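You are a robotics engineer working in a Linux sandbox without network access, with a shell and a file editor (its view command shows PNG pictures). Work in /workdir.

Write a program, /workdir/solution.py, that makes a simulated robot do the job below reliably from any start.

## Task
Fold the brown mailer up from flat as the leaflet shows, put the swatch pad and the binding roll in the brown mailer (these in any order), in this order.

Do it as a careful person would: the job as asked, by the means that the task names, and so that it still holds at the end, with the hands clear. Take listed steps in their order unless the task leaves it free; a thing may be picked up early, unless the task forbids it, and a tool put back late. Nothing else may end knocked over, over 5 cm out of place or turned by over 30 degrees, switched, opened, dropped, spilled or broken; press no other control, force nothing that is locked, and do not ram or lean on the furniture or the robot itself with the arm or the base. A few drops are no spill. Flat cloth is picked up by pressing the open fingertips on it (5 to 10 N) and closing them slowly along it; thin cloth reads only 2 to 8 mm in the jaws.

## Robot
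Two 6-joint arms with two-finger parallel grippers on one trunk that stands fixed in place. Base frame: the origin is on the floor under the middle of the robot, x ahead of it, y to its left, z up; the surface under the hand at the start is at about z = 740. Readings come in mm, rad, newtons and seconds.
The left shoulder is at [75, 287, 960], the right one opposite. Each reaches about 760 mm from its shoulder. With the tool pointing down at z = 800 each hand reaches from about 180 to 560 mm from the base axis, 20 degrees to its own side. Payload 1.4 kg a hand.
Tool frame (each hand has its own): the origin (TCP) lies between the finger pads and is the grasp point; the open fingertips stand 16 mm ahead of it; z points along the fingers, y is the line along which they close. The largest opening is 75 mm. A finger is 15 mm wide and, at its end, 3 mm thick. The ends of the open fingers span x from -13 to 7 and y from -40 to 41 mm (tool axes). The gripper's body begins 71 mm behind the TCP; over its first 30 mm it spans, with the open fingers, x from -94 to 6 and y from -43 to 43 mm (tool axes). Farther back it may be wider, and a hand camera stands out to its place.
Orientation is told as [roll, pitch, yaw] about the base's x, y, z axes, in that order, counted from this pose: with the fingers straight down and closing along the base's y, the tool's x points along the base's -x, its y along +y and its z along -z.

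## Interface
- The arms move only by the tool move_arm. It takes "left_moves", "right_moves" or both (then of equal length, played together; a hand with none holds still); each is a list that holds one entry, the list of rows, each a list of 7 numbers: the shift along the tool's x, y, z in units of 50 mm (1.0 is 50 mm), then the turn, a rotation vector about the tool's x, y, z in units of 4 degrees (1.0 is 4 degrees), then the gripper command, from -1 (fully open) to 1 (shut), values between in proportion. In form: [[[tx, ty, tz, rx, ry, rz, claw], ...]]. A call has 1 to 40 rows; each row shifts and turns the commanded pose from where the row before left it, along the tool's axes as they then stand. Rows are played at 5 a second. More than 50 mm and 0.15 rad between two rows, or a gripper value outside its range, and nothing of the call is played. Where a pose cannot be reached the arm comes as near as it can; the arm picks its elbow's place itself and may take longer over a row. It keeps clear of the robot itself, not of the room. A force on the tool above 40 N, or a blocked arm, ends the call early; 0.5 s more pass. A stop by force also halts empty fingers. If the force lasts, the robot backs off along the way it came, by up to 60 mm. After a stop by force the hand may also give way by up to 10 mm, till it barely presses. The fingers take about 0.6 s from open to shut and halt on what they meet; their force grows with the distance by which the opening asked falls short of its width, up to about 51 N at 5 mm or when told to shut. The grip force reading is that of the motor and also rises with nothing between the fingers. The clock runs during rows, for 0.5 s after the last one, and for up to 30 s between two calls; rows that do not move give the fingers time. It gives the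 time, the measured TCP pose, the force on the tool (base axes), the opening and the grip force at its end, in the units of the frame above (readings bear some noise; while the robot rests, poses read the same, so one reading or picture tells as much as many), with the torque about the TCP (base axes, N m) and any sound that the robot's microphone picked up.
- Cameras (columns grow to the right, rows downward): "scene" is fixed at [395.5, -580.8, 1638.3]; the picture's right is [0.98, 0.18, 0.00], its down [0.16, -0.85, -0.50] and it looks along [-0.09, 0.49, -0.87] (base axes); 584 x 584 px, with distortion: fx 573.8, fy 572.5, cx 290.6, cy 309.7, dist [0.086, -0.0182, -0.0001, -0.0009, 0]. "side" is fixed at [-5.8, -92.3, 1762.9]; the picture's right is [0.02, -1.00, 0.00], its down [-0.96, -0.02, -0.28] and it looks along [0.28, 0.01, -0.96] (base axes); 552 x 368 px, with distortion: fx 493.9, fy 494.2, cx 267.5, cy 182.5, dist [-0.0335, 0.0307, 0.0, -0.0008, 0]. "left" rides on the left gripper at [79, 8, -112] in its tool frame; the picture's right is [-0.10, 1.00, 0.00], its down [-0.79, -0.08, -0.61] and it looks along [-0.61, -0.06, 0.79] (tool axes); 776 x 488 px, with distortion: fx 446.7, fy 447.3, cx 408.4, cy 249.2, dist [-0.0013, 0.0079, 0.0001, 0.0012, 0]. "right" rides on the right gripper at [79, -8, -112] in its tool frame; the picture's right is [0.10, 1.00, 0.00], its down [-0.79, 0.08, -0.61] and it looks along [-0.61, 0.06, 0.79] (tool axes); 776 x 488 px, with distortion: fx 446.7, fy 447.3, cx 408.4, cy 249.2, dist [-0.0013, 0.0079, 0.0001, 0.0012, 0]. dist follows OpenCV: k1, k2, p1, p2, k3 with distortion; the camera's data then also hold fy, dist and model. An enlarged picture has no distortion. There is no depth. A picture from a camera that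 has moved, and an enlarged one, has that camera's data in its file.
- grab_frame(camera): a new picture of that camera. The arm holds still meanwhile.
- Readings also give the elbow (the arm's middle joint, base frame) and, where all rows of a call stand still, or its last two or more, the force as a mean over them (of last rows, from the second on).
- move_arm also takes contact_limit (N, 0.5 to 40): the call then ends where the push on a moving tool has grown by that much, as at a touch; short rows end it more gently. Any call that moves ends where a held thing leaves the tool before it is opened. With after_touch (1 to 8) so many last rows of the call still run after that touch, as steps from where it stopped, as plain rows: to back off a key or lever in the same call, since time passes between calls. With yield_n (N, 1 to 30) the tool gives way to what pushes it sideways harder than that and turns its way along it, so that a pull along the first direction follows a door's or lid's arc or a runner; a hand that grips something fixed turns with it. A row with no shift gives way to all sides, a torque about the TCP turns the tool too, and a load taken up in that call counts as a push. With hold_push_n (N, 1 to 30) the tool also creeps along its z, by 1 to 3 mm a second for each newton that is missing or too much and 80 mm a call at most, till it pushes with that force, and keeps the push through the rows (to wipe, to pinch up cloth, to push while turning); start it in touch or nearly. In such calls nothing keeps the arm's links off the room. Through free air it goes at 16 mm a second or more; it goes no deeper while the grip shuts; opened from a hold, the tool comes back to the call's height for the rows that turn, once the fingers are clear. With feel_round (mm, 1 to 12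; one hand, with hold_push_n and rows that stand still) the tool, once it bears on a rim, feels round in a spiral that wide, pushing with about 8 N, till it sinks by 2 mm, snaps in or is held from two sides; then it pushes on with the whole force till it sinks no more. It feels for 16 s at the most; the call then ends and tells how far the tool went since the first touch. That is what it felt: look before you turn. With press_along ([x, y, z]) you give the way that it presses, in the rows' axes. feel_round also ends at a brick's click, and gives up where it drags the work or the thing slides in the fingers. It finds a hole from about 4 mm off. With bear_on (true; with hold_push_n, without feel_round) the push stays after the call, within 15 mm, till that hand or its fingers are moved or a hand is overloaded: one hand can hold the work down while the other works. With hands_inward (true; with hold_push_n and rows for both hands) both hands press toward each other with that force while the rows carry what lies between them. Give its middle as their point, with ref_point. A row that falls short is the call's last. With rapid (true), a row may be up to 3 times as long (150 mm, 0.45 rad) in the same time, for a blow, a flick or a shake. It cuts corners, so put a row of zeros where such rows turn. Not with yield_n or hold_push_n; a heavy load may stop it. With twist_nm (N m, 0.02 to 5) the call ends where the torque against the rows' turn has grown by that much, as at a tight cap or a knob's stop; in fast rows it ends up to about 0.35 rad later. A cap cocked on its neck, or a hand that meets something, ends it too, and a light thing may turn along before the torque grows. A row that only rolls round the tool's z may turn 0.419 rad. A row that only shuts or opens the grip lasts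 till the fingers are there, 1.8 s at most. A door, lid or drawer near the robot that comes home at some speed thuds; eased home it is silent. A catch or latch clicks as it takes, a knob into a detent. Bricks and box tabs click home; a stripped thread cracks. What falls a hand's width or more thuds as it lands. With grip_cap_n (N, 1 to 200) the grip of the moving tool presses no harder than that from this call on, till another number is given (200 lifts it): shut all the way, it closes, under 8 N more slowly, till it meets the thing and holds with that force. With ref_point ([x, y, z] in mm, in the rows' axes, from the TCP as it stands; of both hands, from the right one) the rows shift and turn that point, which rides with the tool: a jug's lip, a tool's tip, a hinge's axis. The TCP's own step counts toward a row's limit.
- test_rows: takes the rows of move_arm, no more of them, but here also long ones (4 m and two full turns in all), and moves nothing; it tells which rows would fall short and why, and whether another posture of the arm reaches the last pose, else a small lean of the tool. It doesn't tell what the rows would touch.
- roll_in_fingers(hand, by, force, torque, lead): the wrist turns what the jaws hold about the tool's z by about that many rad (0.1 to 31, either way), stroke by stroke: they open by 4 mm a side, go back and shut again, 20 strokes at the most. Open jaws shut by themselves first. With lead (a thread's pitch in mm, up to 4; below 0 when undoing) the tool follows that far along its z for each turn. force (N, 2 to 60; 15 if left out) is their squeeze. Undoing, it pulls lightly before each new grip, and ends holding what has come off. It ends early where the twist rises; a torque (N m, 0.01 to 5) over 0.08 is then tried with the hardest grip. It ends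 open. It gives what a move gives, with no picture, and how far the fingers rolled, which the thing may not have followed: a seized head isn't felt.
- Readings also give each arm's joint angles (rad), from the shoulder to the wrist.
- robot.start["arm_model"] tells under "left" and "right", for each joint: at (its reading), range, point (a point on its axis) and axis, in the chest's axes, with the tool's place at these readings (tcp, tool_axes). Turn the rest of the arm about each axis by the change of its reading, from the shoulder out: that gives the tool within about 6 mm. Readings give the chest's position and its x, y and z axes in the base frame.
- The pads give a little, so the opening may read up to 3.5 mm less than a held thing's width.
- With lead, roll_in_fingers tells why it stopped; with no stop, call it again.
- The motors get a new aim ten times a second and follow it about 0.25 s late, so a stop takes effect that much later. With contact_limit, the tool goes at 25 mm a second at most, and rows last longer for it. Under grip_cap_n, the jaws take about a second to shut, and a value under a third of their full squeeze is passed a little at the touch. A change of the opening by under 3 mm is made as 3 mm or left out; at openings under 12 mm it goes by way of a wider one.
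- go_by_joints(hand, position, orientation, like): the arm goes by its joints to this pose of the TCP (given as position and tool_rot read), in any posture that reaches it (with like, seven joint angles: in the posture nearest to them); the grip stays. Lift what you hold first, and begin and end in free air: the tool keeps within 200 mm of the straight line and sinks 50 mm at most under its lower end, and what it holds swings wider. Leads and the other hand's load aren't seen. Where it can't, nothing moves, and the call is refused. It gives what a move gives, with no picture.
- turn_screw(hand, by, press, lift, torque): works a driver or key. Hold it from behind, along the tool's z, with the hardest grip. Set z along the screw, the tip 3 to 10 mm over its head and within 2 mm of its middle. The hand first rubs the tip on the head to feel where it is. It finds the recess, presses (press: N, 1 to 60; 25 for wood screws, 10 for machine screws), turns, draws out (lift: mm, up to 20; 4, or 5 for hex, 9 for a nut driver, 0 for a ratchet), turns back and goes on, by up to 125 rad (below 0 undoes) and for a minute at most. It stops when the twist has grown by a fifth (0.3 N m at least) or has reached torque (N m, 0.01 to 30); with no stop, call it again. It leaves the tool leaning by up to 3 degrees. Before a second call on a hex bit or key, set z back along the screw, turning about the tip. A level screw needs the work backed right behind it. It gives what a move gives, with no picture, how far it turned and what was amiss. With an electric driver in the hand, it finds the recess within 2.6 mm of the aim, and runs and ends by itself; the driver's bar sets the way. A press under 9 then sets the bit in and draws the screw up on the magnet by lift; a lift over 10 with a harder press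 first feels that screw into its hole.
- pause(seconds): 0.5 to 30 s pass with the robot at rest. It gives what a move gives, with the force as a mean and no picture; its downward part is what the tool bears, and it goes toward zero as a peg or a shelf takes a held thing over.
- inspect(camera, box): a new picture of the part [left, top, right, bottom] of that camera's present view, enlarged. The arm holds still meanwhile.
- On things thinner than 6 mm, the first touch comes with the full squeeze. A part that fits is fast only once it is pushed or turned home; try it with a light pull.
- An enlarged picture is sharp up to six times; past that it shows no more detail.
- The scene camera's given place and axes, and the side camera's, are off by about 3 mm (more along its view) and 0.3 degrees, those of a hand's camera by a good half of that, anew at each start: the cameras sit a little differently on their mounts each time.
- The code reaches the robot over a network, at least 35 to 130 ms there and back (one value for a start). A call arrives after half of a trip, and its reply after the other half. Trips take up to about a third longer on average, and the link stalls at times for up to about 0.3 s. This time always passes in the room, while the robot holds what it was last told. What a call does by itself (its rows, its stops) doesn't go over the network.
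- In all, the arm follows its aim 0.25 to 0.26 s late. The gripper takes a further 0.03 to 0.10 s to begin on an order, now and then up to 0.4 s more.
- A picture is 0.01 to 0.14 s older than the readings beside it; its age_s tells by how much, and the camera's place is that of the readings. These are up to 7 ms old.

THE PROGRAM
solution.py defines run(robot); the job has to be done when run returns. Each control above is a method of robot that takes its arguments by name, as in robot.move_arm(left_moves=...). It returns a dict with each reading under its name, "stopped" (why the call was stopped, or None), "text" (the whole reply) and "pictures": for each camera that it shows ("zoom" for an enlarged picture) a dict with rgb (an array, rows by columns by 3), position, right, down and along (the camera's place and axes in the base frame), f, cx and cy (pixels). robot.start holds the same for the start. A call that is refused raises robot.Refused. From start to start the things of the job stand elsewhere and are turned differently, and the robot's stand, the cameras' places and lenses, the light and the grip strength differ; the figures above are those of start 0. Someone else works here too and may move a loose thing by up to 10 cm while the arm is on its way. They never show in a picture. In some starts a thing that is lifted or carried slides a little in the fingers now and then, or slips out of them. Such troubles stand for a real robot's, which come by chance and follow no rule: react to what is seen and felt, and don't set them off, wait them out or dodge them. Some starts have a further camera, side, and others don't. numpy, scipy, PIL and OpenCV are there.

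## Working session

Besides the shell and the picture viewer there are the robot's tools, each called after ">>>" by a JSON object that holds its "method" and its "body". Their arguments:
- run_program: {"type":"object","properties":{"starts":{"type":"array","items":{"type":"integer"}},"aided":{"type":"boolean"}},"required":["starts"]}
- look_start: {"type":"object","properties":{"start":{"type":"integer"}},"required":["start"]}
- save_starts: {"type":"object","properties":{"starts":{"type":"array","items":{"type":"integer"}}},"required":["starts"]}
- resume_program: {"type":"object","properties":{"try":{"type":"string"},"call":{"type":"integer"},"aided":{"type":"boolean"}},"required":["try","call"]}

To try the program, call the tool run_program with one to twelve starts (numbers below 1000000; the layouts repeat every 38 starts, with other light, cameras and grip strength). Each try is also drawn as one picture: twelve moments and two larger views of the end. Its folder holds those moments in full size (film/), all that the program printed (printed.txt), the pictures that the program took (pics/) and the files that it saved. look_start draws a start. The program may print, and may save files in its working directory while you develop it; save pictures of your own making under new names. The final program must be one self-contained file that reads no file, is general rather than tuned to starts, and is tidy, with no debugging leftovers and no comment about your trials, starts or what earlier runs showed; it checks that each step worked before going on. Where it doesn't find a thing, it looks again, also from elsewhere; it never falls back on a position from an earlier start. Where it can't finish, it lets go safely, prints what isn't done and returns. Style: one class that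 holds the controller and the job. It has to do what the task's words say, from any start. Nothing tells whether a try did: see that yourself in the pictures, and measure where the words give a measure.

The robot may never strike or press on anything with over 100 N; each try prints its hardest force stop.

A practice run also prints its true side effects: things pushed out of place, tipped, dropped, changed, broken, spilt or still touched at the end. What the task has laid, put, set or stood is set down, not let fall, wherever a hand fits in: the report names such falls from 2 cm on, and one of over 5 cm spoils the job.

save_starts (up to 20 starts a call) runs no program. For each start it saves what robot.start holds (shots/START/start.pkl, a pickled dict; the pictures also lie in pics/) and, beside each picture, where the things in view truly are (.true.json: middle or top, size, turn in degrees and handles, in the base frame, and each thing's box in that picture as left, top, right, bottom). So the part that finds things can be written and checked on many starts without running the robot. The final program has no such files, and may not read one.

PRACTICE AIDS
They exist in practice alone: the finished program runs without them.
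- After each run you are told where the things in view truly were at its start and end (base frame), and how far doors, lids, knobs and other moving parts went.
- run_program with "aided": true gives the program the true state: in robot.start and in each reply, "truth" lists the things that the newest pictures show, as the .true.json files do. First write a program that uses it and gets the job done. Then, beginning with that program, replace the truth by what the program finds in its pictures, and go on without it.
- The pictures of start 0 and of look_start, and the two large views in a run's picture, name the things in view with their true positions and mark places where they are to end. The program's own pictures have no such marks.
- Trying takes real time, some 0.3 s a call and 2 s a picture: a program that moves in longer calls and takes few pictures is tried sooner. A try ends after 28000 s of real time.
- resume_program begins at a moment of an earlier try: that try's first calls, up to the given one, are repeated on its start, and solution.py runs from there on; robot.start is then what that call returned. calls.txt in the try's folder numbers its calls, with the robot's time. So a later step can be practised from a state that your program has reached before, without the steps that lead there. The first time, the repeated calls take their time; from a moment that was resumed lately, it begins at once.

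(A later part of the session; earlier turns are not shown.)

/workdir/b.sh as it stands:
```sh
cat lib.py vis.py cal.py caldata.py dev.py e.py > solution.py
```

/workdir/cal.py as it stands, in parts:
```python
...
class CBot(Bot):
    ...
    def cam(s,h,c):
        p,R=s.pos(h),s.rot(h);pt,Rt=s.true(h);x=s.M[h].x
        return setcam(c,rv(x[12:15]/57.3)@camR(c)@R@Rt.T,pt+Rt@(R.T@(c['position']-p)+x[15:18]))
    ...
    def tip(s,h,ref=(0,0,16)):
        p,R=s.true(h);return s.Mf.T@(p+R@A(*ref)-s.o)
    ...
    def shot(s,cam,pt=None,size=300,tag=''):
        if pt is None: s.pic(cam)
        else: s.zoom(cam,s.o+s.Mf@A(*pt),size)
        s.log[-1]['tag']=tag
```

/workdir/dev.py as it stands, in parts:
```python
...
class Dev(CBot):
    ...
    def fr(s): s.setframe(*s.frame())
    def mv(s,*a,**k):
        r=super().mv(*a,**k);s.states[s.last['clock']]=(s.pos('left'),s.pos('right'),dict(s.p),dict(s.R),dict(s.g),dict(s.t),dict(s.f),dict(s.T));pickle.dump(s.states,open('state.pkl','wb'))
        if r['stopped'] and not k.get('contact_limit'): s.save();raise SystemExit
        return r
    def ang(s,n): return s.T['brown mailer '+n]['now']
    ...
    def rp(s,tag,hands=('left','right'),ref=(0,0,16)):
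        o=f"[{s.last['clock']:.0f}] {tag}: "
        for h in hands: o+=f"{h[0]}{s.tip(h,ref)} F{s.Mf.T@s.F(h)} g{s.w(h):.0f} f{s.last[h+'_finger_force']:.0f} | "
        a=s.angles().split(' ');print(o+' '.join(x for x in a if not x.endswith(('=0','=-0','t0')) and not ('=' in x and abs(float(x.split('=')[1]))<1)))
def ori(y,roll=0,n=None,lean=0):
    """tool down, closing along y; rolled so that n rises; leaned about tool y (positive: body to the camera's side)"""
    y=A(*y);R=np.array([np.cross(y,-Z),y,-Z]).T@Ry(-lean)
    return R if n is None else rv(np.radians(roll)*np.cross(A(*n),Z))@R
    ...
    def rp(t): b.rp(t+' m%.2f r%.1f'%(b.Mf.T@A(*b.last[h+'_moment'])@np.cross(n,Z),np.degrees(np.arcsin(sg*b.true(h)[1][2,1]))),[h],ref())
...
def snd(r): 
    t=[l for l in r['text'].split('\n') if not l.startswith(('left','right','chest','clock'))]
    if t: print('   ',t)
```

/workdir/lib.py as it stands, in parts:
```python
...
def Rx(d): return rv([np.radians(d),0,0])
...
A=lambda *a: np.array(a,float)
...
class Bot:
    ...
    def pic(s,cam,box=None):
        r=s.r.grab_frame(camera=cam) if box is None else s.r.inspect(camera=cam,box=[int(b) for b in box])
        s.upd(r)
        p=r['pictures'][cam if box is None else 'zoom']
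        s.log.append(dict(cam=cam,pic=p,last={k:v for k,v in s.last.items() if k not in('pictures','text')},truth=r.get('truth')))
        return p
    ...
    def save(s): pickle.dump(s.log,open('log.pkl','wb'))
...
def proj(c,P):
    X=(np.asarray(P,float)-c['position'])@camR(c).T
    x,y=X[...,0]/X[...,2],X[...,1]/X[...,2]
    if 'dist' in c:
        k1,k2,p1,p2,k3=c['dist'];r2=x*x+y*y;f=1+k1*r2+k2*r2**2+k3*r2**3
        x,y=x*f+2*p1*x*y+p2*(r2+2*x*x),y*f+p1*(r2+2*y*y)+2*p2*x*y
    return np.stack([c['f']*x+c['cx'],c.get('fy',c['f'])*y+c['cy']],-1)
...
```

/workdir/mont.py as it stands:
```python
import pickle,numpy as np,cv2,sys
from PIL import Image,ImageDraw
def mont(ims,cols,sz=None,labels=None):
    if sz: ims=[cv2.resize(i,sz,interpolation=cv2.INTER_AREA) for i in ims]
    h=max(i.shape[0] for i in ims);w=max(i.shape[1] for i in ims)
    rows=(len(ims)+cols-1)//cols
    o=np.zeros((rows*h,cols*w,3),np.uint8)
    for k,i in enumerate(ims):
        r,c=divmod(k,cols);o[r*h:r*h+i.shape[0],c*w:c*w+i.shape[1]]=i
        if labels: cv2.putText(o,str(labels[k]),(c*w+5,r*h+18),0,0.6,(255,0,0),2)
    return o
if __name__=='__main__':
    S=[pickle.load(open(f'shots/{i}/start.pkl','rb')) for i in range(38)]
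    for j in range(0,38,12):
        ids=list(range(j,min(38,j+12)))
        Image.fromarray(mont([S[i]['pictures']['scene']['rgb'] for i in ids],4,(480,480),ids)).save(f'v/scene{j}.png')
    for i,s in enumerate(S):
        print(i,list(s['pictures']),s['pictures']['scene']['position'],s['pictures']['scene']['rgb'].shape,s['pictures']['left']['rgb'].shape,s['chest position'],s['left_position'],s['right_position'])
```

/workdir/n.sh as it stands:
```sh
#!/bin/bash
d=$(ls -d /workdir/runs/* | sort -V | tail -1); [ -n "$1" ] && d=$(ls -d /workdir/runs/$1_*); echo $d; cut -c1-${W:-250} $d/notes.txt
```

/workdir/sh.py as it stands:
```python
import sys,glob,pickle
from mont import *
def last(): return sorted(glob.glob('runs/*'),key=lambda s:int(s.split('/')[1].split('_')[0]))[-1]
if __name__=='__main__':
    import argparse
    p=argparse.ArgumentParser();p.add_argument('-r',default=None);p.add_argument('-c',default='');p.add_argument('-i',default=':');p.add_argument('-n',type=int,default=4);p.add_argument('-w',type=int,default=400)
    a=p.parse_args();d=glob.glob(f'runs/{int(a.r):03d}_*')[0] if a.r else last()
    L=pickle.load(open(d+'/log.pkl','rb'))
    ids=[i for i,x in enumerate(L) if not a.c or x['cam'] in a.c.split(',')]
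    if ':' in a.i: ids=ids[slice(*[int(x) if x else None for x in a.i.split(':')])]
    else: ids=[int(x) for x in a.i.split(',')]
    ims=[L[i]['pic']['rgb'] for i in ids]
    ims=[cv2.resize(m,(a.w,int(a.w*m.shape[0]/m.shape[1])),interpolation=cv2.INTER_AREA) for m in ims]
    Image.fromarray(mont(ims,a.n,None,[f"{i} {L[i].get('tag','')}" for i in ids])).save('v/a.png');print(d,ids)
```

>>> {"method": "resume_program", "body": {"try": "039_start30", "call": 85, "aided": true}}

```text
start 30: the program ran to its end; ended at 200 s after 12 calls; force stops 0; side effects: none; picture: runs/041_start30/film.png
truly, at the start (base frame, mm): brown mailer middle [376.0, 54.0, 741.0], turned -74.0 degrees; swatch pad middle [343.0, -251.0, 752.0], turned 157.0 degrees; brown mailer inside top [379.0, 55.0, 743.0], turned -74.0 degrees; binding roll middle [516.0, -200.0, 756.0], turned 172.0 degrees; brown mailer front wall middle [287.0, 28.0, 741.0], turned to 0.0 degrees (shut 90.0, open 0.0); brown mailer right front ear middle [323.0, -95.0, 741.0], turned to -0.0 degrees (shut 90.0, open 0.0); brown mailer right inner wall middle [430.0, -135.0, 741.0], turned to 0.0 degrees (shut 90.0, open 0.0); brown mailer right wall top middle [422.0, -104.0, 741.0], turned to 0.0 degrees (shut 90.0, open 0.0); brown mailer left front ear middle [252.0, 152.0, 741.0], turned to -0.0 degrees (shut 90.0, open 0.0); brown mailer right outer wall middle [413.0, -73.0, 741.0], turned to 0.0 degrees (shut 90.0, open 0.0); brown mailer left outer wall middle [339.0, 181.0, 741.0], turned to 0.0 degrees (shut 90.0, open 0.0); brown mailer left wall top middle [330.0, 212.0, 741.0], turned to 0.0 degrees (shut 90.0, open 0.0); brown mailer left inner wall middle [321.0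, 243.0, 741.0], turned to 0.0 degrees (shut 90.0, open 0.0); brown mailer back wall middle [465.0, 80.0, 741.0], turned to -0.0 degrees (shut 90.0, open 0.0); tray middle [389.0, -435.0, 767.0], turned -90.0 degrees; brown mailer right back ear middle [500.0, -44.0, 741.0], turned to 0.0 degrees (shut 90.0, open 0.0)
truly, at the end (base frame, mm): brown mailer middle [375.0, 53.0, 742.0], turned -74.0 degrees; swatch pad middle [343.0, -251.0, 752.0], turned 157.0 degrees; brown mailer inside top [379.0, 55.0, 743.0], turned -74.0 degrees; binding roll middle [516.0, -200.0, 756.0], turned 172.0 degrees; brown mailer left inner wall middle [344.0, 162.0, 806.0], turned to 65.1 degrees (shut 90.0, open 0.0); brown mailer left wall top middle [337.0, 187.0, 791.0], turned to 38.6 degrees (shut 90.0, open 0.0); brown mailer front wall middle [309.0, 35.0, 770.0], turned to 80.8 degrees (shut 90.0, open 0.0); brown mailer left front ear middle [309.0, 140.0, 773.0], turned to 87.0 degrees (shut 90.0, open 0.0); brown mailer left outer wall middle [342.0, 170.0, 765.0], turned to 52.0 degrees (shut 90.0, open 0.0); brown mailer right front ear middle [331.0, -89.0, 767.0], turned to -26.1 degrees (shut 90.0, open 0.0); brown mailer left back ear middle [429.0, 202.0, 742.0], turned to -0.0 degrees (shut 90.0, open 0.0); brown mailer back wall middle [465.0, 79.0, 742.0], turned to -0.1 degrees (shut 90.0, open 0.0); brown mailer right outer wall middle [411.0, -74.0, 742.0], turned to 0.7 degrees (shut 90.0, open 0.0); brown mailer right wall top middle [420.0, -105.0, 742.0], turned to 0.5 degrees (shut 90.0, open 0.0); brown mailer right back ear middle [498.0, -45.0, 742.0], turned to 1.2 degrees (shut 90.0, open 0.0); brown mailer right inner wall middle [429.0, -136.0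, 743.0], turned to 0.4 degrees (shut 90.0, open 0.0)
truly, parts that move: brown mailer front wall turns from 90 (shut) to 0 (open) degrees: 0 at the start, 0 to 83.6 on the way, 80.8 at the end; brown mailer right front ear turns from 90 (shut) to 0 (open) degrees: -0 at the start, -26.1 to -0 on the way, -26.1 at the end; brown mailer right inner wall turns from 90 (shut) to 0 (open) degrees: 0 at the start, 0 to 0.4 on the way, 0.4 at the end; brown mailer right wall top turns from 90 (shut) to 0 (open) degrees: 0 at the start, 0 to 0.5 on the way, 0.5 at the end; brown mailer left front ear turns from 90 (shut) to 0 (open) degrees: -0 at the start, -0 to 90.2 on the way, 87 at the end; brown mailer right outer wall turns from 90 (shut) to 0 (open) degrees: 0 at the start, 0 to 0.7 on the way, 0.7 at the end; brown mailer left outer wall turns from 90 (shut) to 0 (open) degrees: 0 at the start, 0 to 90.4 on the way, 52 at the end; brown mailer left wall top turns from 90 (shut) to 0 (open) degrees: 0 at the start, 0 to 70.4 on the way, 38.6 at the end
```

```bash
cd /workdir; W=300 ./n.sh; python3 sh.py -n 4 -w 450
```

```text
/workdir/runs/041_start30
resumed /workdir/runs/039_start30/state.pkl 179.2
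[183] there: r[-35.3  96.6  72.3] F[-2.4 -6.9  3.4] g0 f41 | M[374, 61, 741] y-75 LI=109.8 LO=90 LT=70.3 Lfe=89.6 F=83.6 Rfe=-26.1
[184] f3: r[-35.8  97.2  57.2] F[-1.6 -0.1  1.4] g0 f42 | M[374, 61, 741] y-75 LI=109.7 LO=90.4 LT=70.4 Lfe=90 F=83.6 Rfe=-26.1
[185] f7: r[-35.2  92.3  47.2] F[-1.4  0.1  1.3] g0 f41 | M[374, 61, 741] y-75 LI=109.7 LO=90.4 LT=70.4 Lfe=90 F=83.6 Rfe=-26.1
[187] f12: r[-36.7  85.8  34.7] F[-0.2  0.4  1.1] g0 f41 | M[374, 61, 741] y-75 LI=109.7 LO=90.4 LT=70.4 Lfe=90 F=83.6 Rfe=-26.1
[188] f18: r[-37.6  78.1  19.5] F[-1.  -0.3  0.8] g0 f41 | M[374, 61, 741] y-75 LI=109.7 LO=90.4 LT=70.4 Lfe=90 F=83.6 Rfe=-26.1
[189] f25: r[-39.   69.2   4.3] F[-1.7 -0.8  3.7] g0 f42 | M[374, 61, 741] y-75 LI=109.7 LO=90.4 LT=70.4 Lfe=90 F=83.6 Rfe=-26.1
[192] off: r[-29.3  -0.5  98.2] F[-1.1  1.  -1.2] g0 f41 | M[374, 62, 741] y-75 LI=109.7 LO=90.4 LT=70.4 Lfe=90 F=83.6 Rfe=-26.1
[199] up: l[ -1.4 101.  107.8] F[ 2.3 -0.8  0. ] g39 f0 | M[375, 53, 742] y-74 LI=65.1 LT=38.6 F=80.8 Lfe=87 LO=52 Rfe=-26.1 Rbe=1.2
runs/041_start30 [0, 1, 2, 3]
```

```bash
cd /workdir; cat > e.py <<'E'
def run(robot):
    b=Dev(robot,30,'039');h='left';n=(0,1,0);O=lambda x,l=0:ori(n,x,n,l)
    try:
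        R=O(0);k='right';m=(.5,.866,0)
        b.mv([{k:((20,-15,3),None,0),'n':2},{k:((0,-10,80),None,0)},{k:((-50,30,80),ori(m,58,m,0),0)},{k:((-40,99,72),None,0)}],v=20);b.fr();b.rp('there',[k])
        b.mv({k:((-40,101,66),None,0),'n':3});b.rp('near',[k])
        for f in (1,4,8,13,20):
            r=b.mv({k:((-40,101,63),None,0,(0,0,16),(0,0,-f)),'n':3});b.rp(f'f{f}',[k]);snd(r)
            if b.tip(k)[2]<55: break
        b.shot('scene',(-20,100,40),260);b.shot(k)
        r=b.mv([{k:((-40,95,80),None,0)},{k:((-30,0,100),None,0)}]);b.rp('off',[k]);snd(r)
        r=b.mv([{h:(None,None,0),'n':2},{h:(None,None,40),'n':2},{h:((0,100,110),None,None)}]);b.rp('up',[h]);snd(r);b.shot('scene',(-20,100,40),260);b.shot(h)
    except SystemExit: pass
    b.save()
E
sh b.sh
```

```text
(no output)
```

>>> {"method": "resume_program", "body": {"try": "039_start30", "call": 85, "aided": true}}

```text
start 30: the program ran to its end; ended at 191 s after 7 calls; force stops 0; side effects: mailer left side is still touched; mailer left roll is still touched; mailer left inner is still touched; picture: runs/042_start30/film.png
truly, at the start (base frame, mm): brown mailer middle [376.0, 54.0, 741.0], turned -74.0 degrees; swatch pad middle [343.0, -251.0, 752.0], turned 157.0 degrees; brown mailer inside top [379.0, 55.0, 743.0], turned -74.0 degrees; binding roll middle [516.0, -200.0, 756.0], turned 172.0 degrees; brown mailer front wall middle [287.0, 28.0, 741.0], turned to 0.0 degrees (shut 90.0, open 0.0); brown mailer right front ear middle [323.0, -95.0, 741.0], turned to -0.0 degrees (shut 90.0, open 0.0); brown mailer right inner wall middle [430.0, -135.0, 741.0], turned to 0.0 degrees (shut 90.0, open 0.0); brown mailer right wall top middle [422.0, -104.0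, 741.0], turned to 0.0 degrees (shut 90.0, open 0.0); brown mailer left front ear middle [252.0, 152.0, 741.0], turned to -0.0 degrees (shut 90.0, open 0.0); brown mailer right outer wall middle [413.0, -73.0, 741.0], turned to 0.0 degrees (shut 90.0, open 0.0); brown mailer left outer wall middle [339.0, 181.0, 741.0], turned to 0.0 degrees (shut 90.0, open 0.0); brown mailer left wall top middle [330.0, 212.0, 741.0], turned to 0.0 degrees (shut 90.0, open 0.0); brown mailer left inner wall middle [321.0, 243.0, 741.0], turned to 0.0 degrees (shut 90.0, open 0.0); brown mailer back wall middle [465.0, 80.0, 741.0], turned to -0.0 degrees (shut 90.0, open 0.0); tray middle [389.0, -435.0, 767.0], turned -90.0 degrees; brown mailer right back ear middle [500.0, -44.0, 741.0], turned to 0.0 degrees (shut 90.0, open 0.0)
truly, at the end (base frame, mm): brown mailer middle [376.0, 55.0, 741.0], turned -75.0 degrees; swatch pad middle [343.0, -251.0, 752.0], turned 157.0 degrees; brown mailer inside top [380.0, 57.0, 743.0], turned -75.0 degrees; binding roll middle [516.0, -200.0, 756.0], turned 172.0 degrees; brown mailer left inner wall middle [350.0, 149.0, 773.0], turned to 106.7 degrees (shut 90.0, open 0.0); brown mailer left outer wall middle [348.0, 155.0, 771.0], turned to 90.1 degrees (shut 90.0, open 0.0); brown mailer left wall top middle [349.0, 152.0, 800.0], turned to 73.5 degrees (shut 90.0, open 0.0); brown mailer left front ear middle [312.0, 142.0, 772.0], turned to 89.7 degrees (shut 90.0, open 0.0); brown mailer left back ear middle [430.0, 204.0, 742.0], turned to 0.0 degrees (shut 90.0, open 0.0); brown mailer front wall middle [311.0, 38.0, 770.0], turned to 83.7 degrees (shut 90.0, open 0.0); brown mailer back wall middle [466.0, 80.0, 742.0],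 turned to 0.0 degrees (shut 90.0, open 0.0); brown mailer left lid wing middle [525.0, 214.0, 742.0], turned to 0.0 degrees (shut 90.0, open 0.0); brown mailer lid middle [554.0, 105.0, 742.0], turned to -0.0 degrees (shut 90.0, open 0.0); brown mailer right front ear middle [333.0, -87.0, 768.0], turned to -26.1 degrees (shut 90.0, open 0.0); brown mailer right outer wall middle [411.0, -72.0, 742.0], turned to 0.0 degrees (shut 90.0, open 0.0); brown mailer right back ear middle [499.0, -44.0, 742.0], turned to 0.0 degrees (shut 90.0, open 0.0)
truly, parts that move: brown mailer front wall turns from 90 (shut) to 0 (open) degrees: 0 at the start, 0 to 83.7 on the way, 83.7 at the end; brown mailer right front ear turns from 90 (shut) to 0 (open) degrees: -0 at the start, -26.1 to -0 on the way, -26.1 at the end; brown mailer right inner wall turns from 90 (shut) to 0 (open) degrees: 0 at the start, 0 to 0 on the way, 0 at the end; brown mailer right wall top turns from 90 (shut) to 0 (open) degrees: 0 at the start, 0 to 0 on the way, -0 at the end; brown mailer left front ear turns from 90 (shut) to 0 (open) degrees: -0 at the start, -0 to 89.7 on the way, 89.7 at the end; brown mailer right outer wall turns from 90 (shut) to 0 (open) degrees: 0 at the start, 0 to 0.1 on the way, 0 at the end; brown mailer left outer wall turns from 90 (shut) to 0 (open) degrees: 0 at the start, 0 to 90.1 on the way, 90.1 at the end; brown mailer left wall top turns from 90 (shut) to 0 (open) degrees: 0 at the start, 0 to 73.5 on the way, 73.5 at the end
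```

```bash
cd /workdir; W=300 ./n.sh; python3 sh.py -n 4 -w 450
```

```text
/workdir/runs/042_start30
resumed /workdir/runs/039_start30/state.pkl 179.2
[183] there: r[-39.2  99.5  73.3] F[-1.3 -1.2  1. ] g0 f41 | M[376, 55, 741] y-75 LI=109.9 LO=89.9 LT=70.1 Lfe=89.6 F=83.5 Rfe=-26.1
[185] near: r[-40.3 101.6  66.3] F[-0.3 -0.4  1. ] g0 f41 | M[376, 55, 741] y-75 LI=109.9 LO=89.9 LT=70.1 Lfe=89.6 F=83.5 Rfe=-26.1
[186] f1: r[-38.5 101.6  65. ] F[-0.7  0.1  1.6] g0 f41 | M[376, 55, 741] y-75 LI=109.9 LO=89.9 LT=70.1 Lfe=89.6 F=83.5 Rfe=-26.1
[187] f4: r[-38.4 101.6  63.7] F[1.2 0.7 4.4] g0 f41 | M[376, 55, 741] y-75 LI=109.9 LO=90 LT=70.2 Lfe=89.6 F=83.5 Rfe=-26.1
[188] f8: r[-39.  101.6  62.3] F[0.3 0.2 7. ] g0 f41 | M[376, 55, 741] y-75 LI=109.6 LO=90.1 LT=70.5 Lfe=89.7 F=83.6 Rfe=-26.1
[190] f13: r[-39.7 101.6  59.6] F[-0.9 -0.1 11.1] g0 f41 | M[376, 55, 741] y-75 LI=108.9 LO=90.1 LT=71.2 Lfe=89.7 F=83.6 Rfe=-26.1
SHORT right row 3 (row 3: the arm would meet the robot's body; short by 5.0 mm and 0.017 rad)Traceback (most recent call last):
  File "/workdir/sh.py", line 14, in <module>
    Image.fromarray(mont(ims,a.n,None,[f"{i} {L[i].get('tag','')}" for i in ids])).save('v/a.png');print(d,ids)
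                    ~~~~^^^^^^^^^^^^^^^^^^^^^^^^^^^^^^^^^^^^^^^^^^^^^^^^^^^^^^^^^
  File "/workdir/mont.py", line 5, in mont
    h=max(i.shape[0] for i in ims);w=max(i.shape[1] for i in ims)
ValueError: max() iterable argument is empty
```

```bash
cd /workdir; cat >> dev.py <<'E'
def hz(b,h,pt,size,tag=''):
    c=b.cam(h,b.pic(h));b.log.pop();P=b.o+b.Mf@A(*pt);u=proj(c,P[None])[0];hw=size/2*c['f']/((P-c['position'])@c['along']);H,W=c['rgb'].shape[:2];hh=hw*H/W
    u=np.clip(u,[hw,hh],[W-hw,H-hh]);b.pic(h,[u[0]-hw,u[1]-hh,u[0]+hw,u[1]+hh]);b.log[-1]['tag']=tag
E
cat > e.py <<'E'
def run(robot):
    b=Dev(robot,30,'039');h='left';n=(0,1,0);O=lambda x,l=0:ori(n,x,n,l)
    try:
        k='right'
        R=ori((-1,0,0),0,None,0);R=Rx(25)@R
        b.mv([{k:((20,-15,3),None,0),'n':2},{k:((20,-40,80),None,0)},{k:((30,-10,70),R,75)},{k:((35,30,25),R,75)}],v=20);b.rp('there',[k])
        b.shot(k);hz(b,k,(35,97,10),90);hz(b,k,(-35,97,10),90);hz(b,k,(50,97,50),90)
        b.shot('scene',(55,100,30),130);b.shot('side',(0,100,30),200)
    except SystemExit: pass
    b.save()
E
sh b.sh
```

```text
(no output)
```

>>> {"method": "resume_program", "body": {"try": "039_start30", "call": 85, "aided": true}}

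```text
start 30: the program ran to its end; ended at 184 s after 1 calls; force stops 0; side effects: mailer left side is still touched; mailer left inner is still touched; picture: runs/043_start30/film.png
truly, at the start (base frame, mm): brown mailer middle [376.0, 54.0, 741.0], turned -74.0 degrees; swatch pad middle [343.0, -251.0, 752.0], turned 157.0 degrees; brown mailer inside top [379.0, 55.0, 743.0], turned -74.0 degrees; binding roll middle [516.0, -200.0, 756.0], turned 172.0 degrees; brown mailer front wall middle [287.0, 28.0, 741.0], turned to 0.0 degrees (shut 90.0, open 0.0); brown mailer right front ear middle [323.0, -95.0, 741.0], turned to -0.0 degrees (shut 90.0, open 0.0); brown mailer right inner wall middle [430.0, -135.0, 741.0], turned to 0.0 degrees (shut 90.0, open 0.0); brown mailer right wall top middle [422.0, -104.0, 741.0], turned to 0.0 degrees (shut 90.0, open 0.0); brown mailer left front ear middle [252.0, 152.0, 741.0], turned to -0.0 degrees (shut 90.0, open 0.0); brown mailer right outer wall middle [413.0, -73.0, 741.0], turned to 0.0 degrees (shut 90.0, open 0.0); brown mailer left outer wall middle [339.0, 181.0, 741.0], turned to 0.0 degrees (shut 90.0, open 0.0); brown mailer left wall top middle [330.0, 212.0, 741.0], turned to 0.0 degrees (shut 90.0, open 0.0); brown mailer left inner wall middle [321.0, 243.0, 741.0], turned to 0.0 degrees (shut 90.0, open 0.0); brown mailer back wall middle [465.0, 80.0, 741.0], turned to -0.0 degrees (shut 90.0, open 0.0); tray middle [389.0, -435.0, 767.0], turned -90.0 degrees; brown mailer right back ear middle [500.0, -44.0, 741.0], turned to 0.0 degrees (shut 90.0, open 0.0)
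truly, at the end (base frame, mm): brown mailer middle [376.0, 55.0, 741.0], turned -75.0 degrees; swatch pad middle [343.0, -251.0, 752.0], turned 157.0 degrees; brown mailer inside top [380.0, 57.0, 743.0], turned -75.0 degrees; binding roll middle [516.0, -200.0, 756.0], turned 172.0 degrees; brown mailer left inner wall middle [350.0, 149.0, 773.0], turned to 110.0 degrees (shut 90.0, open 0.0); brown mailer left outer wall middle [348.0, 155.0, 771.0], turned to 89.9 degrees (shut 90.0, open 0.0); brown mailer left wall top middle [349.0, 152.0, 801.0], turned to 70.1 degrees (shut 90.0, open 0.0); brown mailer left front ear middle [312.0, 142.0, 772.0], turned to 89.6 degrees (shut 90.0, open 0.0); brown mailer left back ear middle [430.0, 204.0, 742.0], turned to 0.0 degrees (shut 90.0, open 0.0); brown mailer back wall middle [466.0, 80.0, 742.0], turned to 0.0 degrees (shut 90.0, open 0.0); brown mailer front wall middle [311.0, 38.0, 770.0], turned to 83.5 degrees (shut 90.0, open 0.0); brown mailer right outer wall middle [411.0, -72.0, 742.0], turned to 0.1 degrees (shut 90.0, open 0.0); brown mailer right back ear middle [499.0, -44.0, 742.0], turned to 0.0 degrees (shut 90.0, open 0.0); brown mailer right front ear middle [333.0, -87.0, 768.0], turned to -26.1 degrees (shut 90.0, open 0.0); brown mailer right wall top middle [420.0, -103.0, 742.0], turned to -0.0 degrees (shut 90.0, open 0.0); brown mailer lid middle [554.0, 105.0, 742.0], turned to -0.0 degrees (shut 90.0, open 0.0)
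truly, parts that move: brown mailer front wall turns from 90 (shut) to 0 (open) degrees: 0 at the start, 0 to 83.6 on the way, 83.5 at the end; brown mailer right front ear turns from 90 (shut) to 0 (open) degrees: -0 at the start, -26.1 to -0 on the way, -26.1 at the end; brown mailer right inner wall turns from 90 (shut) to 0 (open) degrees: 0 at the start, 0 to 0 on the way, 0 at the end; brown mailer right wall top turns from 90 (shut) to 0 (open) degrees: 0 at the start, 0 to 0 on the way, -0 at the end; brown mailer left front ear turns from 90 (shut) to 0 (open) degrees: -0 at the start, -0 to 89.6 on the way, 89.6 at the end; brown mailer right outer wall turns from 90 (shut) to 0 (open) degrees: 0 at the start, 0 to 0.1 on the way, 0.1 at the end; brown mailer left outer wall turns from 90 (shut) to 0 (open) degrees: 0 at the start, 0 to 90 on the way, 89.9 at the end; brown mailer left wall top turns from 90 (shut) to 0 (open) degrees: 0 at the start, 0 to 70.1 on the way, 70.1 at the end
```

```bash
cd /workdir; W=300 ./n.sh; python3 sh.py -n 3 -w 640
```

```text
/workdir/runs/043_start30
resumed /workdir/runs/039_start30/state.pkl 179.2
SHORT right row 22 (row 22: the arm would meet the other arm; short by 2.0 mm and 0.105 rad)Traceback (most recent call last):
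  File "/workdir/sh.py", line 14, in <module>
    Image.fromarray(mont(ims,a.n,None,[f"{i} {L[i].get('tag','')}" for i in ids])).save('v/a.png');print(d,ids)
                    ~~~~^^^^^^^^^^^^^^^^^^^^^^^^^^^^^^^^^^^^^^^^^^^^^^^^^^^^^^^^^
  File "/workdir/mont.py", line 5, in mont
    h=max(i.shape[0] for i in ims);w=max(i.shape[1] for i in ims)
ValueError: max() iterable argument is empty
```

View /workdir/v/a.png

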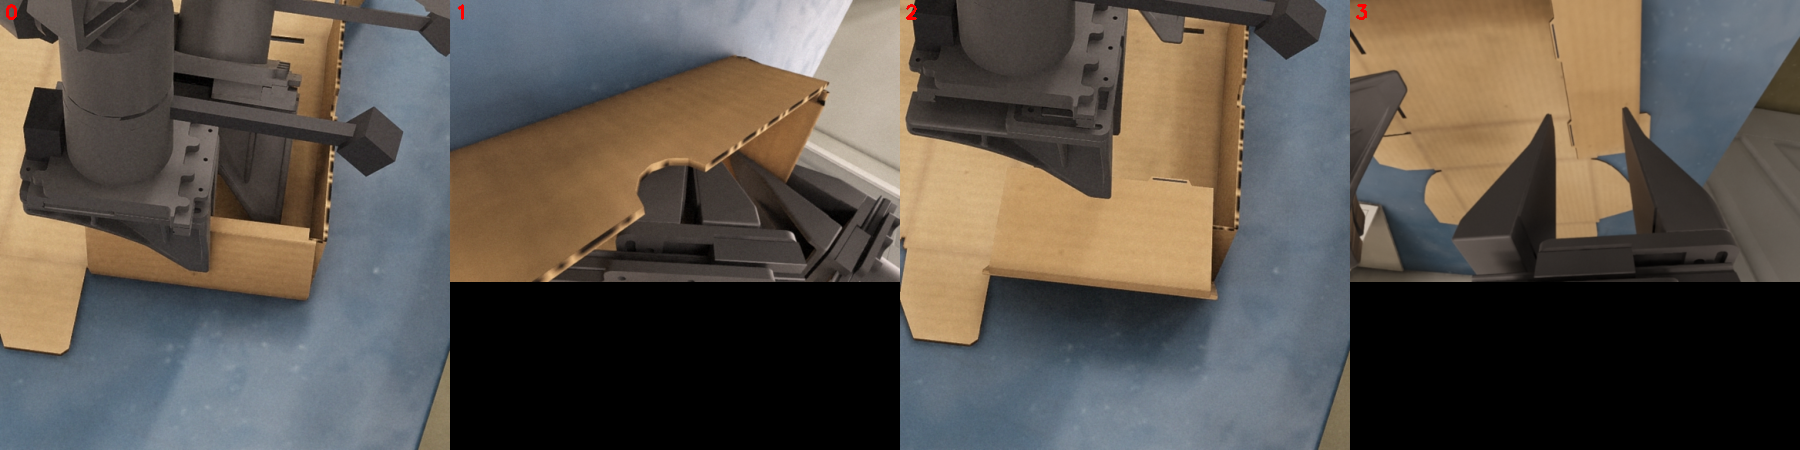

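```bash
cd /workdir; sed -i 's#^if __name__==.__main__.:#import os\nif __name__=="__main__":\n    os.path.exists("v/a.png") and os.remove("v/a.png")#' sh.py; cat > e.py <<'E'
def run(robot):
    b=Dev(robot,30,'039');h='left';n=(0,1,0);O=lambda x,l=0:ori(n,x,n,l)
    try:
        k='right'
        R=ori((-1,0,0),0,None,0);R=Rx(25)@R
        b.mv([{k:((20,-15,3),None,0),'n':2},{k:((20,-60,80),None,0)},{k:((30,-50,80),R,75)},{k:((30,-25,55),R,75)}],v=20);b.rp('there',[k])
        b.shot(k);hz(b,k,(35,97,10),90);hz(b,k,(-35,97,10),90);hz(b,k,(50,97,50),90)
        b.shot('scene',(55,100,30),130);b.shot('side',(0,100,30),200)
    except SystemExit: pass
    b.save()
E
sh b.sh
```

```text
(no output)
```

>>> {"method": "resume_program", "body": {"try": "039_start30", "call": 85, "aided": true}}

```text
start 30: the program ran to its end; ended at 186 s after 10 calls; force stops 0; side effects: mailer left side is still touched; mailer left inner is still touched; picture: runs/044_start30/film.png
truly, at the start (base frame, mm): brown mailer middle [376.0, 54.0, 741.0], turned -74.0 degrees; swatch pad middle [343.0, -251.0, 752.0], turned 157.0 degrees; brown mailer inside top [379.0, 55.0, 743.0], turned -74.0 degrees; binding roll middle [516.0, -200.0, 756.0], turned 172.0 degrees; brown mailer front wall middle [287.0, 28.0, 741.0], turned to 0.0 degrees (shut 90.0, open 0.0); brown mailer right front ear middle [323.0, -95.0, 741.0], turned to -0.0 degrees (shut 90.0, open 0.0); brown mailer right inner wall middle [430.0, -135.0, 741.0], turned to 0.0 degrees (shut 90.0, open 0.0); brown mailer right wall top middle [422.0, -104.0, 741.0], turned to 0.0 degrees (shut 90.0, open 0.0); brown mailer left front ear middle [252.0, 152.0, 741.0], turned to -0.0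 degrees (shut 90.0, open 0.0); brown mailer right outer wall middle [413.0, -73.0, 741.0], turned to 0.0 degrees (shut 90.0, open 0.0); brown mailer left outer wall middle [339.0, 181.0, 741.0], turned to 0.0 degrees (shut 90.0, open 0.0); brown mailer left wall top middle [330.0, 212.0, 741.0], turned to 0.0 degrees (shut 90.0, open 0.0); brown mailer left inner wall middle [321.0, 243.0, 741.0], turned to 0.0 degrees (shut 90.0, open 0.0); brown mailer back wall middle [465.0, 80.0, 741.0], turned to -0.0 degrees (shut 90.0, open 0.0); tray middle [389.0, -435.0, 767.0], turned -90.0 degrees; brown mailer right back ear middle [500.0, -44.0, 741.0], turned to 0.0 degrees (shut 90.0, open 0.0)
truly, at the end (base frame, mm): brown mailer middle [376.0, 55.0, 741.0], turned -75.0 degrees; swatch pad middle [343.0, -251.0, 752.0], turned 157.0 degrees; brown mailer inside top [380.0, 57.0, 743.0], turned -75.0 degrees; binding roll middle [516.0, -200.0, 756.0], turned 172.0 degrees; brown mailer left inner wall middle [350.0, 149.0, 773.0], turned to 109.9 degrees (shut 90.0, open 0.0); brown mailer left outer wall middle [348.0, 155.0, 771.0], turned to 89.9 degrees (shut 90.0, open 0.0); brown mailer left wall top middle [349.0, 152.0, 801.0], turned to 70.1 degrees (shut 90.0, open 0.0); brown mailer left front ear middle [312.0, 142.0, 772.0], turned to 89.6 degrees (shut 90.0, open 0.0); brown mailer back wall middle [466.0, 80.0, 742.0], turned to 0.0 degrees (shut 90.0, open 0.0); brown mailer left back ear middle [430.0, 204.0, 742.0], turned to 0.0 degrees (shut 90.0, open 0.0); brown mailer front wall middle [311.0, 38.0, 770.0], turned to 83.5 degrees (shut 90.0, open 0.0); brown mailer right outer wall middle [411.0, -72.0, 742.0], turned to 0.1 degrees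 (shut 90.0, open 0.0); brown mailer right back ear middle [499.0, -44.0, 742.0], turned to 0.0 degrees (shut 90.0, open 0.0); brown mailer right front ear middle [333.0, -87.0, 768.0], turned to -26.1 degrees (shut 90.0, open 0.0); brown mailer right wall top middle [420.0, -103.0, 742.0], turned to -0.0 degrees (shut 90.0, open 0.0); brown mailer lid middle [554.0, 105.0, 742.0], turned to -0.0 degrees (shut 90.0, open 0.0)
truly, parts that move: brown mailer front wall turns from 90 (shut) to 0 (open) degrees: 0 at the start, 0 to 83.6 on the way, 83.5 at the end; brown mailer right front ear turns from 90 (shut) to 0 (open) degrees: -0 at the start, -26.1 to -0 on the way, -26.1 at the end; brown mailer right inner wall turns from 90 (shut) to 0 (open) degrees: 0 at the start, 0 to 0 on the way, 0 at the end; brown mailer right wall top turns from 90 (shut) to 0 (open) degrees: 0 at the start, 0 to 0 on the way, -0 at the end; brown mailer left front ear turns from 90 (shut) to 0 (open) degrees: -0 at the start, -0 to 89.6 on the way, 89.6 at the end; brown mailer right outer wall turns from 90 (shut) to 0 (open) degrees: 0 at the start, 0 to 0.1 on the way, 0.1 at the end; brown mailer left outer wall turns from 90 (shut) to 0 (open) degrees: 0 at the start, 0 to 90 on the way, 89.9 at the end; brown mailer left wall top turns from 90 (shut) to 0 (open) degrees: 0 at the start, 0 to 70.1 on the way, 70.1 at the end
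```

```bash
cd /workdir; W=300 ./n.sh; python3 sh.py -n 3 -w 640
```

```text
/workdir/runs/044_start30
resumed /workdir/runs/039_start30/state.pkl 179.2
[185] there: r[ 29.7 -24.9  55.7] F[-3.  -1.4 -0.2] g75 f0 | M[376, 55, 741] y-75 LI=109.9 LO=89.9 LT=70.1 Lfe=89.6 F=83.5 Rfe=-26.1
runs/044_start30 [0, 1, 2, 3, 4, 5]
```

View /workdir/v/a.png

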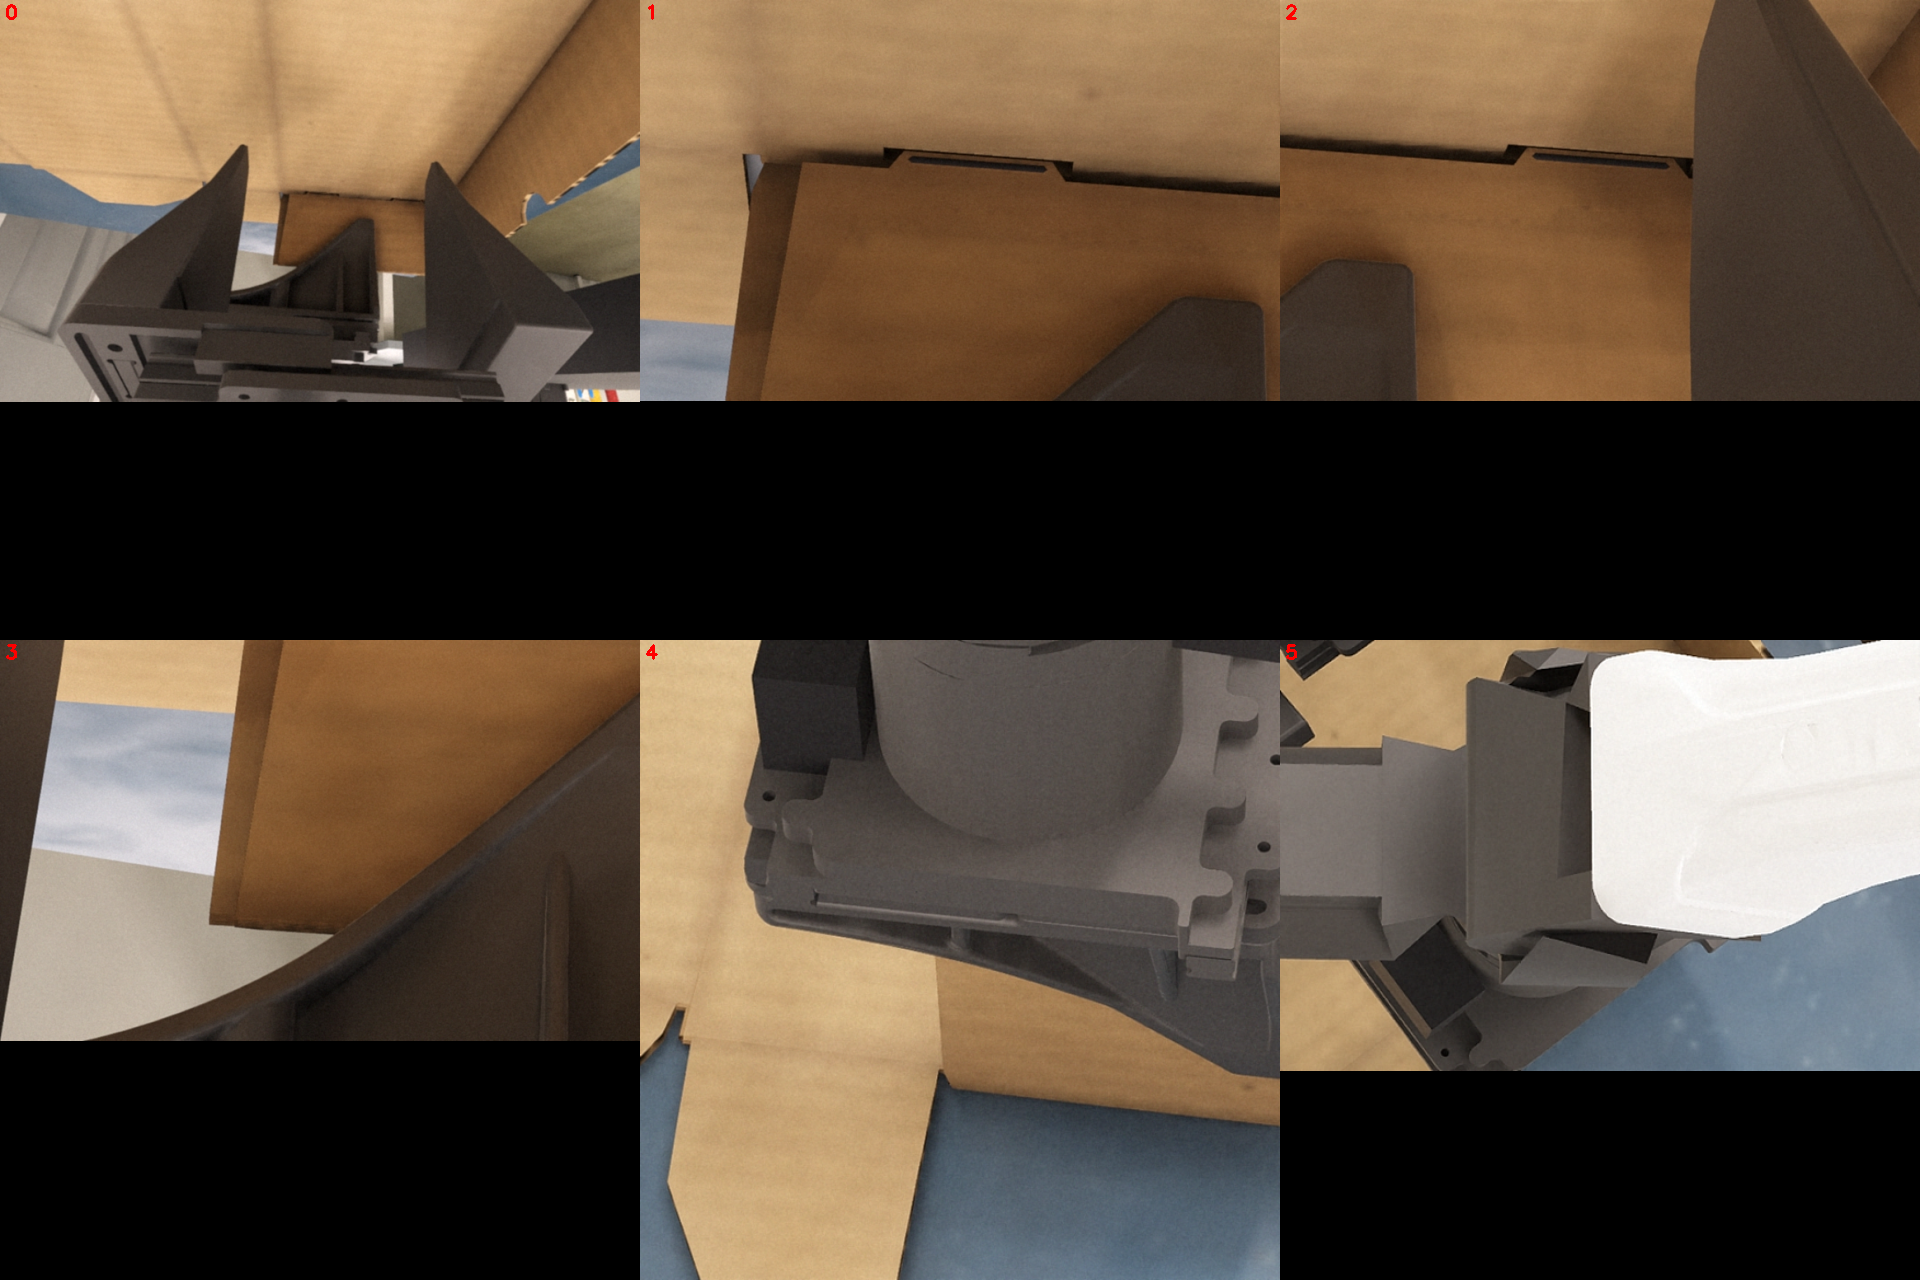

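```bash
cd /workdir; cat > e.py <<'E'
def run(robot):
    b=Dev(robot,30,'037');h='left';n=(0,1,0);O=lambda x,l=0:ori(n,x,n,l)
    try:
        R=O(0)
        for cap in (14,20,25):
            b.mv([{h:((0,100,b.tip(h)[2]),R,20),'n':2},{h:((0,100,45),R,20),'v':6}]);b.rp('up',[h])
            r=b.mv({h:((0,100,45),R,0),'n':2},grip_cap_n=cap);b.rp('cap',[h]);snd(r)
            for z,f in ((40,cap*.8),(32,cap*1.1),(24,cap*1.1)):
                r=b.mv({h:((0,100,z),R,0,(0,0,16),(0,0,-f)),'n':3});b.rp(f'push{z}',[h]);snd(r)
            if b.ang('left wall top')>85: break
        b.shot(h)
        r=b.mv([{h:(None,None,0),'n':2},{h:(None,None,40),'n':2},{h:((0,100,110),None,None)}]);b.rp('up',[h]);snd(r);b.shot('scene',(-20,100,40),260);b.shot(h)
    except SystemExit: pass
    b.save()
E
sh b.sh
```

```text
(no output)
```

>>> {"method": "resume_program", "body": {"try": "037_start30", "call": 80, "aided": true}}

```text
start 30: the program ran to its end; ended at 203 s after 19 calls; force stops 0; side effects: mailer is still touched; picture: runs/045_start30/film.png
truly, at the start (base frame, mm): brown mailer middle [376.0, 54.0, 741.0], turned -74.0 degrees; swatch pad middle [343.0, -251.0, 752.0], turned 157.0 degrees; brown mailer inside top [379.0, 55.0, 743.0], turned -74.0 degrees; binding roll middle [516.0, -200.0, 756.0], turned 172.0 degrees; brown mailer front wall middle [287.0, 28.0, 741.0], turned to 0.0 degrees (shut 90.0, open 0.0); brown mailer right front ear middle [323.0, -95.0, 741.0], turned to -0.0 degrees (shut 90.0, open 0.0); brown mailer right inner wall middle [430.0, -135.0, 741.0], turned to 0.0 degrees (shut 90.0, open 0.0); brown mailer right wall top middle [422.0, -104.0, 741.0], turned to 0.0 degrees (shut 90.0, open 0.0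); brown mailer left front ear middle [252.0, 152.0, 741.0], turned to -0.0 degrees (shut 90.0, open 0.0); brown mailer right outer wall middle [413.0, -73.0, 741.0], turned to 0.0 degrees (shut 90.0, open 0.0); brown mailer left outer wall middle [339.0, 181.0, 741.0], turned to 0.0 degrees (shut 90.0, open 0.0); brown mailer left wall top middle [330.0, 212.0, 741.0], turned to 0.0 degrees (shut 90.0, open 0.0); brown mailer left inner wall middle [321.0, 243.0, 741.0], turned to 0.0 degrees (shut 90.0, open 0.0); brown mailer back wall middle [465.0, 80.0, 741.0], turned to -0.0 degrees (shut 90.0, open 0.0); tray middle [389.0, -435.0, 767.0], turned -90.0 degrees; brown mailer right back ear middle [500.0, -44.0, 741.0], turned to 0.0 degrees (shut 90.0, open 0.0)
truly, at the end (base frame, mm): brown mailer middle [376.0, 56.0, 741.0], turned -75.0 degrees; swatch pad middle [343.0, -251.0, 752.0], turned 157.0 degrees; brown mailer inside top [380.0, 57.0, 743.0], turned -75.0 degrees; binding roll middle [516.0, -200.0, 756.0], turned 172.0 degrees; brown mailer left inner wall middle [346.0, 163.0, 803.0], turned to 71.2 degrees (shut 90.0, open 0.0); brown mailer back wall middle [466.0, 81.0, 742.0], turned to 0.0 degrees (shut 90.0, open 0.0); brown mailer left wall top middle [339.0, 190.0, 791.0], turned to 38.7 degrees (shut 90.0, open 0.0); brown mailer front wall middle [310.0, 37.0, 770.0], turned to 80.8 degrees (shut 90.0, open 0.0); brown mailer left front ear middle [310.0, 142.0, 773.0], turned to 87.7 degrees (shut 90.0, open 0.0); brown mailer left outer wall middle [344.0, 173.0, 764.0], turned to 52.0 degrees (shut 90.0, open 0.0); brown mailer right outer wall middle [411.0, -72.0, 742.0], turned to 0.1 degrees (shut 90.0, open 0.0); brown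 mailer right back ear middle [499.0, -44.0, 742.0], turned to 0.0 degrees (shut 90.0, open 0.0); brown mailer right front ear middle [331.0, -87.0, 767.0], turned to -26.1 degrees (shut 90.0, open 0.0); brown mailer right wall top middle [420.0, -103.0, 742.0], turned to -0.1 degrees (shut 90.0, open 0.0); brown mailer left back ear middle [430.0, 204.0, 742.0], turned to 0.0 degrees (shut 90.0, open 0.0); brown mailer lid middle [554.0, 105.0, 742.0], turned to -0.0 degrees (shut 90.0, open 0.0)
truly, parts that move: brown mailer front wall turns from 90 (shut) to 0 (open) degrees: 0 at the start, 0 to 83.4 on the way, 80.8 at the end; brown mailer right front ear turns from 90 (shut) to 0 (open) degrees: -0 at the start, -26.1 to -0 on the way, -26.1 at the end; brown mailer right inner wall turns from 90 (shut) to 0 (open) degrees: 0 at the start, 0 to 0 on the way, 0 at the end; brown mailer right wall top turns from 90 (shut) to 0 (open) degrees: 0 at the start, -0.1 to 0 on the way, -0.1 at the end; brown mailer left front ear turns from 90 (shut) to 0 (open) degrees: -0 at the start, -0 to 90.1 on the way, 87.7 at the end; brown mailer right outer wall turns from 90 (shut) to 0 (open) degrees: 0 at the start, 0 to 0.1 on the way, 0.1 at the end; brown mailer left outer wall turns from 90 (shut) to 0 (open) degrees: 0 at the start, 0 to 90.5 on the way, 52 at the end; brown mailer left wall top turns from 90 (shut) to 0 (open) degrees: 0 at the start, 0 to 70.4 on the way, 38.7 at the end
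```

```bash
cd /workdir; W=300 ./n.sh
```

```text
/workdir/runs/045_start30
resumed /workdir/runs/037_start30/state.pkl 171.2
[178] up: l[ 0.1 98.7 41.6] F[ 0.  -0.6 -3.4] g19 f2 | M[376, 55, 741] y-75 LT=62.3 LI=93.6 LO=88.5 Lfe=89.3 F=82.3 Rfe=-26.1
[180] cap: l[ -0.4 101.   42.3] F[-1.8 -0.1  0.1] g9 f20 | M[376, 55, 741] y-75 LT=64.6 LI=115.1 LO=90.2 Lfe=90 F=82.8 Rfe=-26.1
[181] push40: l[  0.4 102.   39.8] F[ 0.2  0.5 19.6] g9 f20 | M[376, 55, 741] y-75 LT=64.5 LI=115.3 LO=90.2 Lfe=89.9 F=83.1 Rfe=-26.1
[182] push32: l[ -0.9 102.5  32.8] F[-0.1 -0.7 25.4] g9 f22 | M[376, 55, 741] y-75 LT=65.7 LI=114.2 LO=90.1 Lfe=89.7 F=83.2 Rfe=-26.1
[183] push24: l[ -1.8 102.2  25.7] F[ 0.4  0.1 24.7] g9 f22 | M[376, 56, 741] y-75 LI=112.6 LO=90.1 LT=67.3 Lfe=89.7 F=83.4 Rfe=-26.1
[186] up: l[ 1.1 98.3 42.5] F[ 1.6 -1.8  1.2] g21 f0 | M[376, 56, 741] y-75 LT=53.9 LI=97.6 LO=88.3 Lfe=89.2 F=82 Rfe=-26.1
[188] cap: l[  1.  100.8  43.4] F[ 2.  -1.3 -0.3] g9 f21 | M[376, 56, 741] y-75 LT=56.4 LI=121 LO=90.5 Lfe=90.1 F=82.1 Rfe=-26.1
[189] push40: l[  0.3 101.4  39.5] F[ 1.3  0.9 24.2] g8 f20 | M[376, 56, 741] y-75 LT=58.7 LI=120.6 LO=90.5 Lfe=90 F=82.5 Rfe=-26.1
[190] push32: l[ -0.4 102.5  29.1] F[ 1.3 -0.5 24.9] g9 f22 | M[376, 56, 741] y-75 LT=60.8 LI=118.8 LO=90.4 Lfe=90 F=82.7 Rfe=-26.1
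[192] push24: l[ -0.5 102.8  21.5] F[ 1.2 -0.2 26. ] g9 f23 | M[376, 56, 741] y-75 LI=117.4 LO=90.3 LT=62.3 Lfe=89.9 F=82.9 Rfe=-26.1
[194] up: l[ 0.8 98.  43.8] F[ 2.4 -2.6  0.5] g21 f1 | M[376, 56, 741] y-75 LT=51.4 LI=97 LO=88.1 Lfe=89.2 F=81.9 Rfe=-26.1
[196] cap: l[  0.5 100.2  43.4] F[-3.8  1.7 -0.6] g8 f26 | M[376, 56, 741] y-75 LT=54.7 LI=122.8 LO=90.5 Lfe=90 F=82.1 Rfe=-26.1
[197] push40: l[ -1.2 103.5  38.9] F[-0.6  1.  28.1] g8 f25 | M[376, 56, 741] y-75 LT=57.7 LI=121.4 LO=90.5 Lfe=90 F=82.4 Rfe=-26.1
[198] push32: l[ -2.4 104.8  29.1] F[-0.3  0.2 32.3] g9 f28 | M[376, 56, 741] y-75 LT=59.8 LI=119.7 LO=90.4 Lfe=90 F=82.6 Rfe=-26.1
[199] push24: l[ -2.4 104.6  21.4] F[ 0.1  0.4 33.2] g9 f29 | M[376, 56, 741] y-75 LI=118.3 LO=90.4 LT=61.3 Lfe=89.9 F=82.8 Rfe=-26.1
[202] up: l[ -0.4 100.  108.3] F[-0.4  0.9 -0.2] g39 f0 | M[376, 56, 741] y-75 LI=71.2 LT=38.7 F=80.8 Lfe=87.7 LO=52 Rfe=-26.1
```

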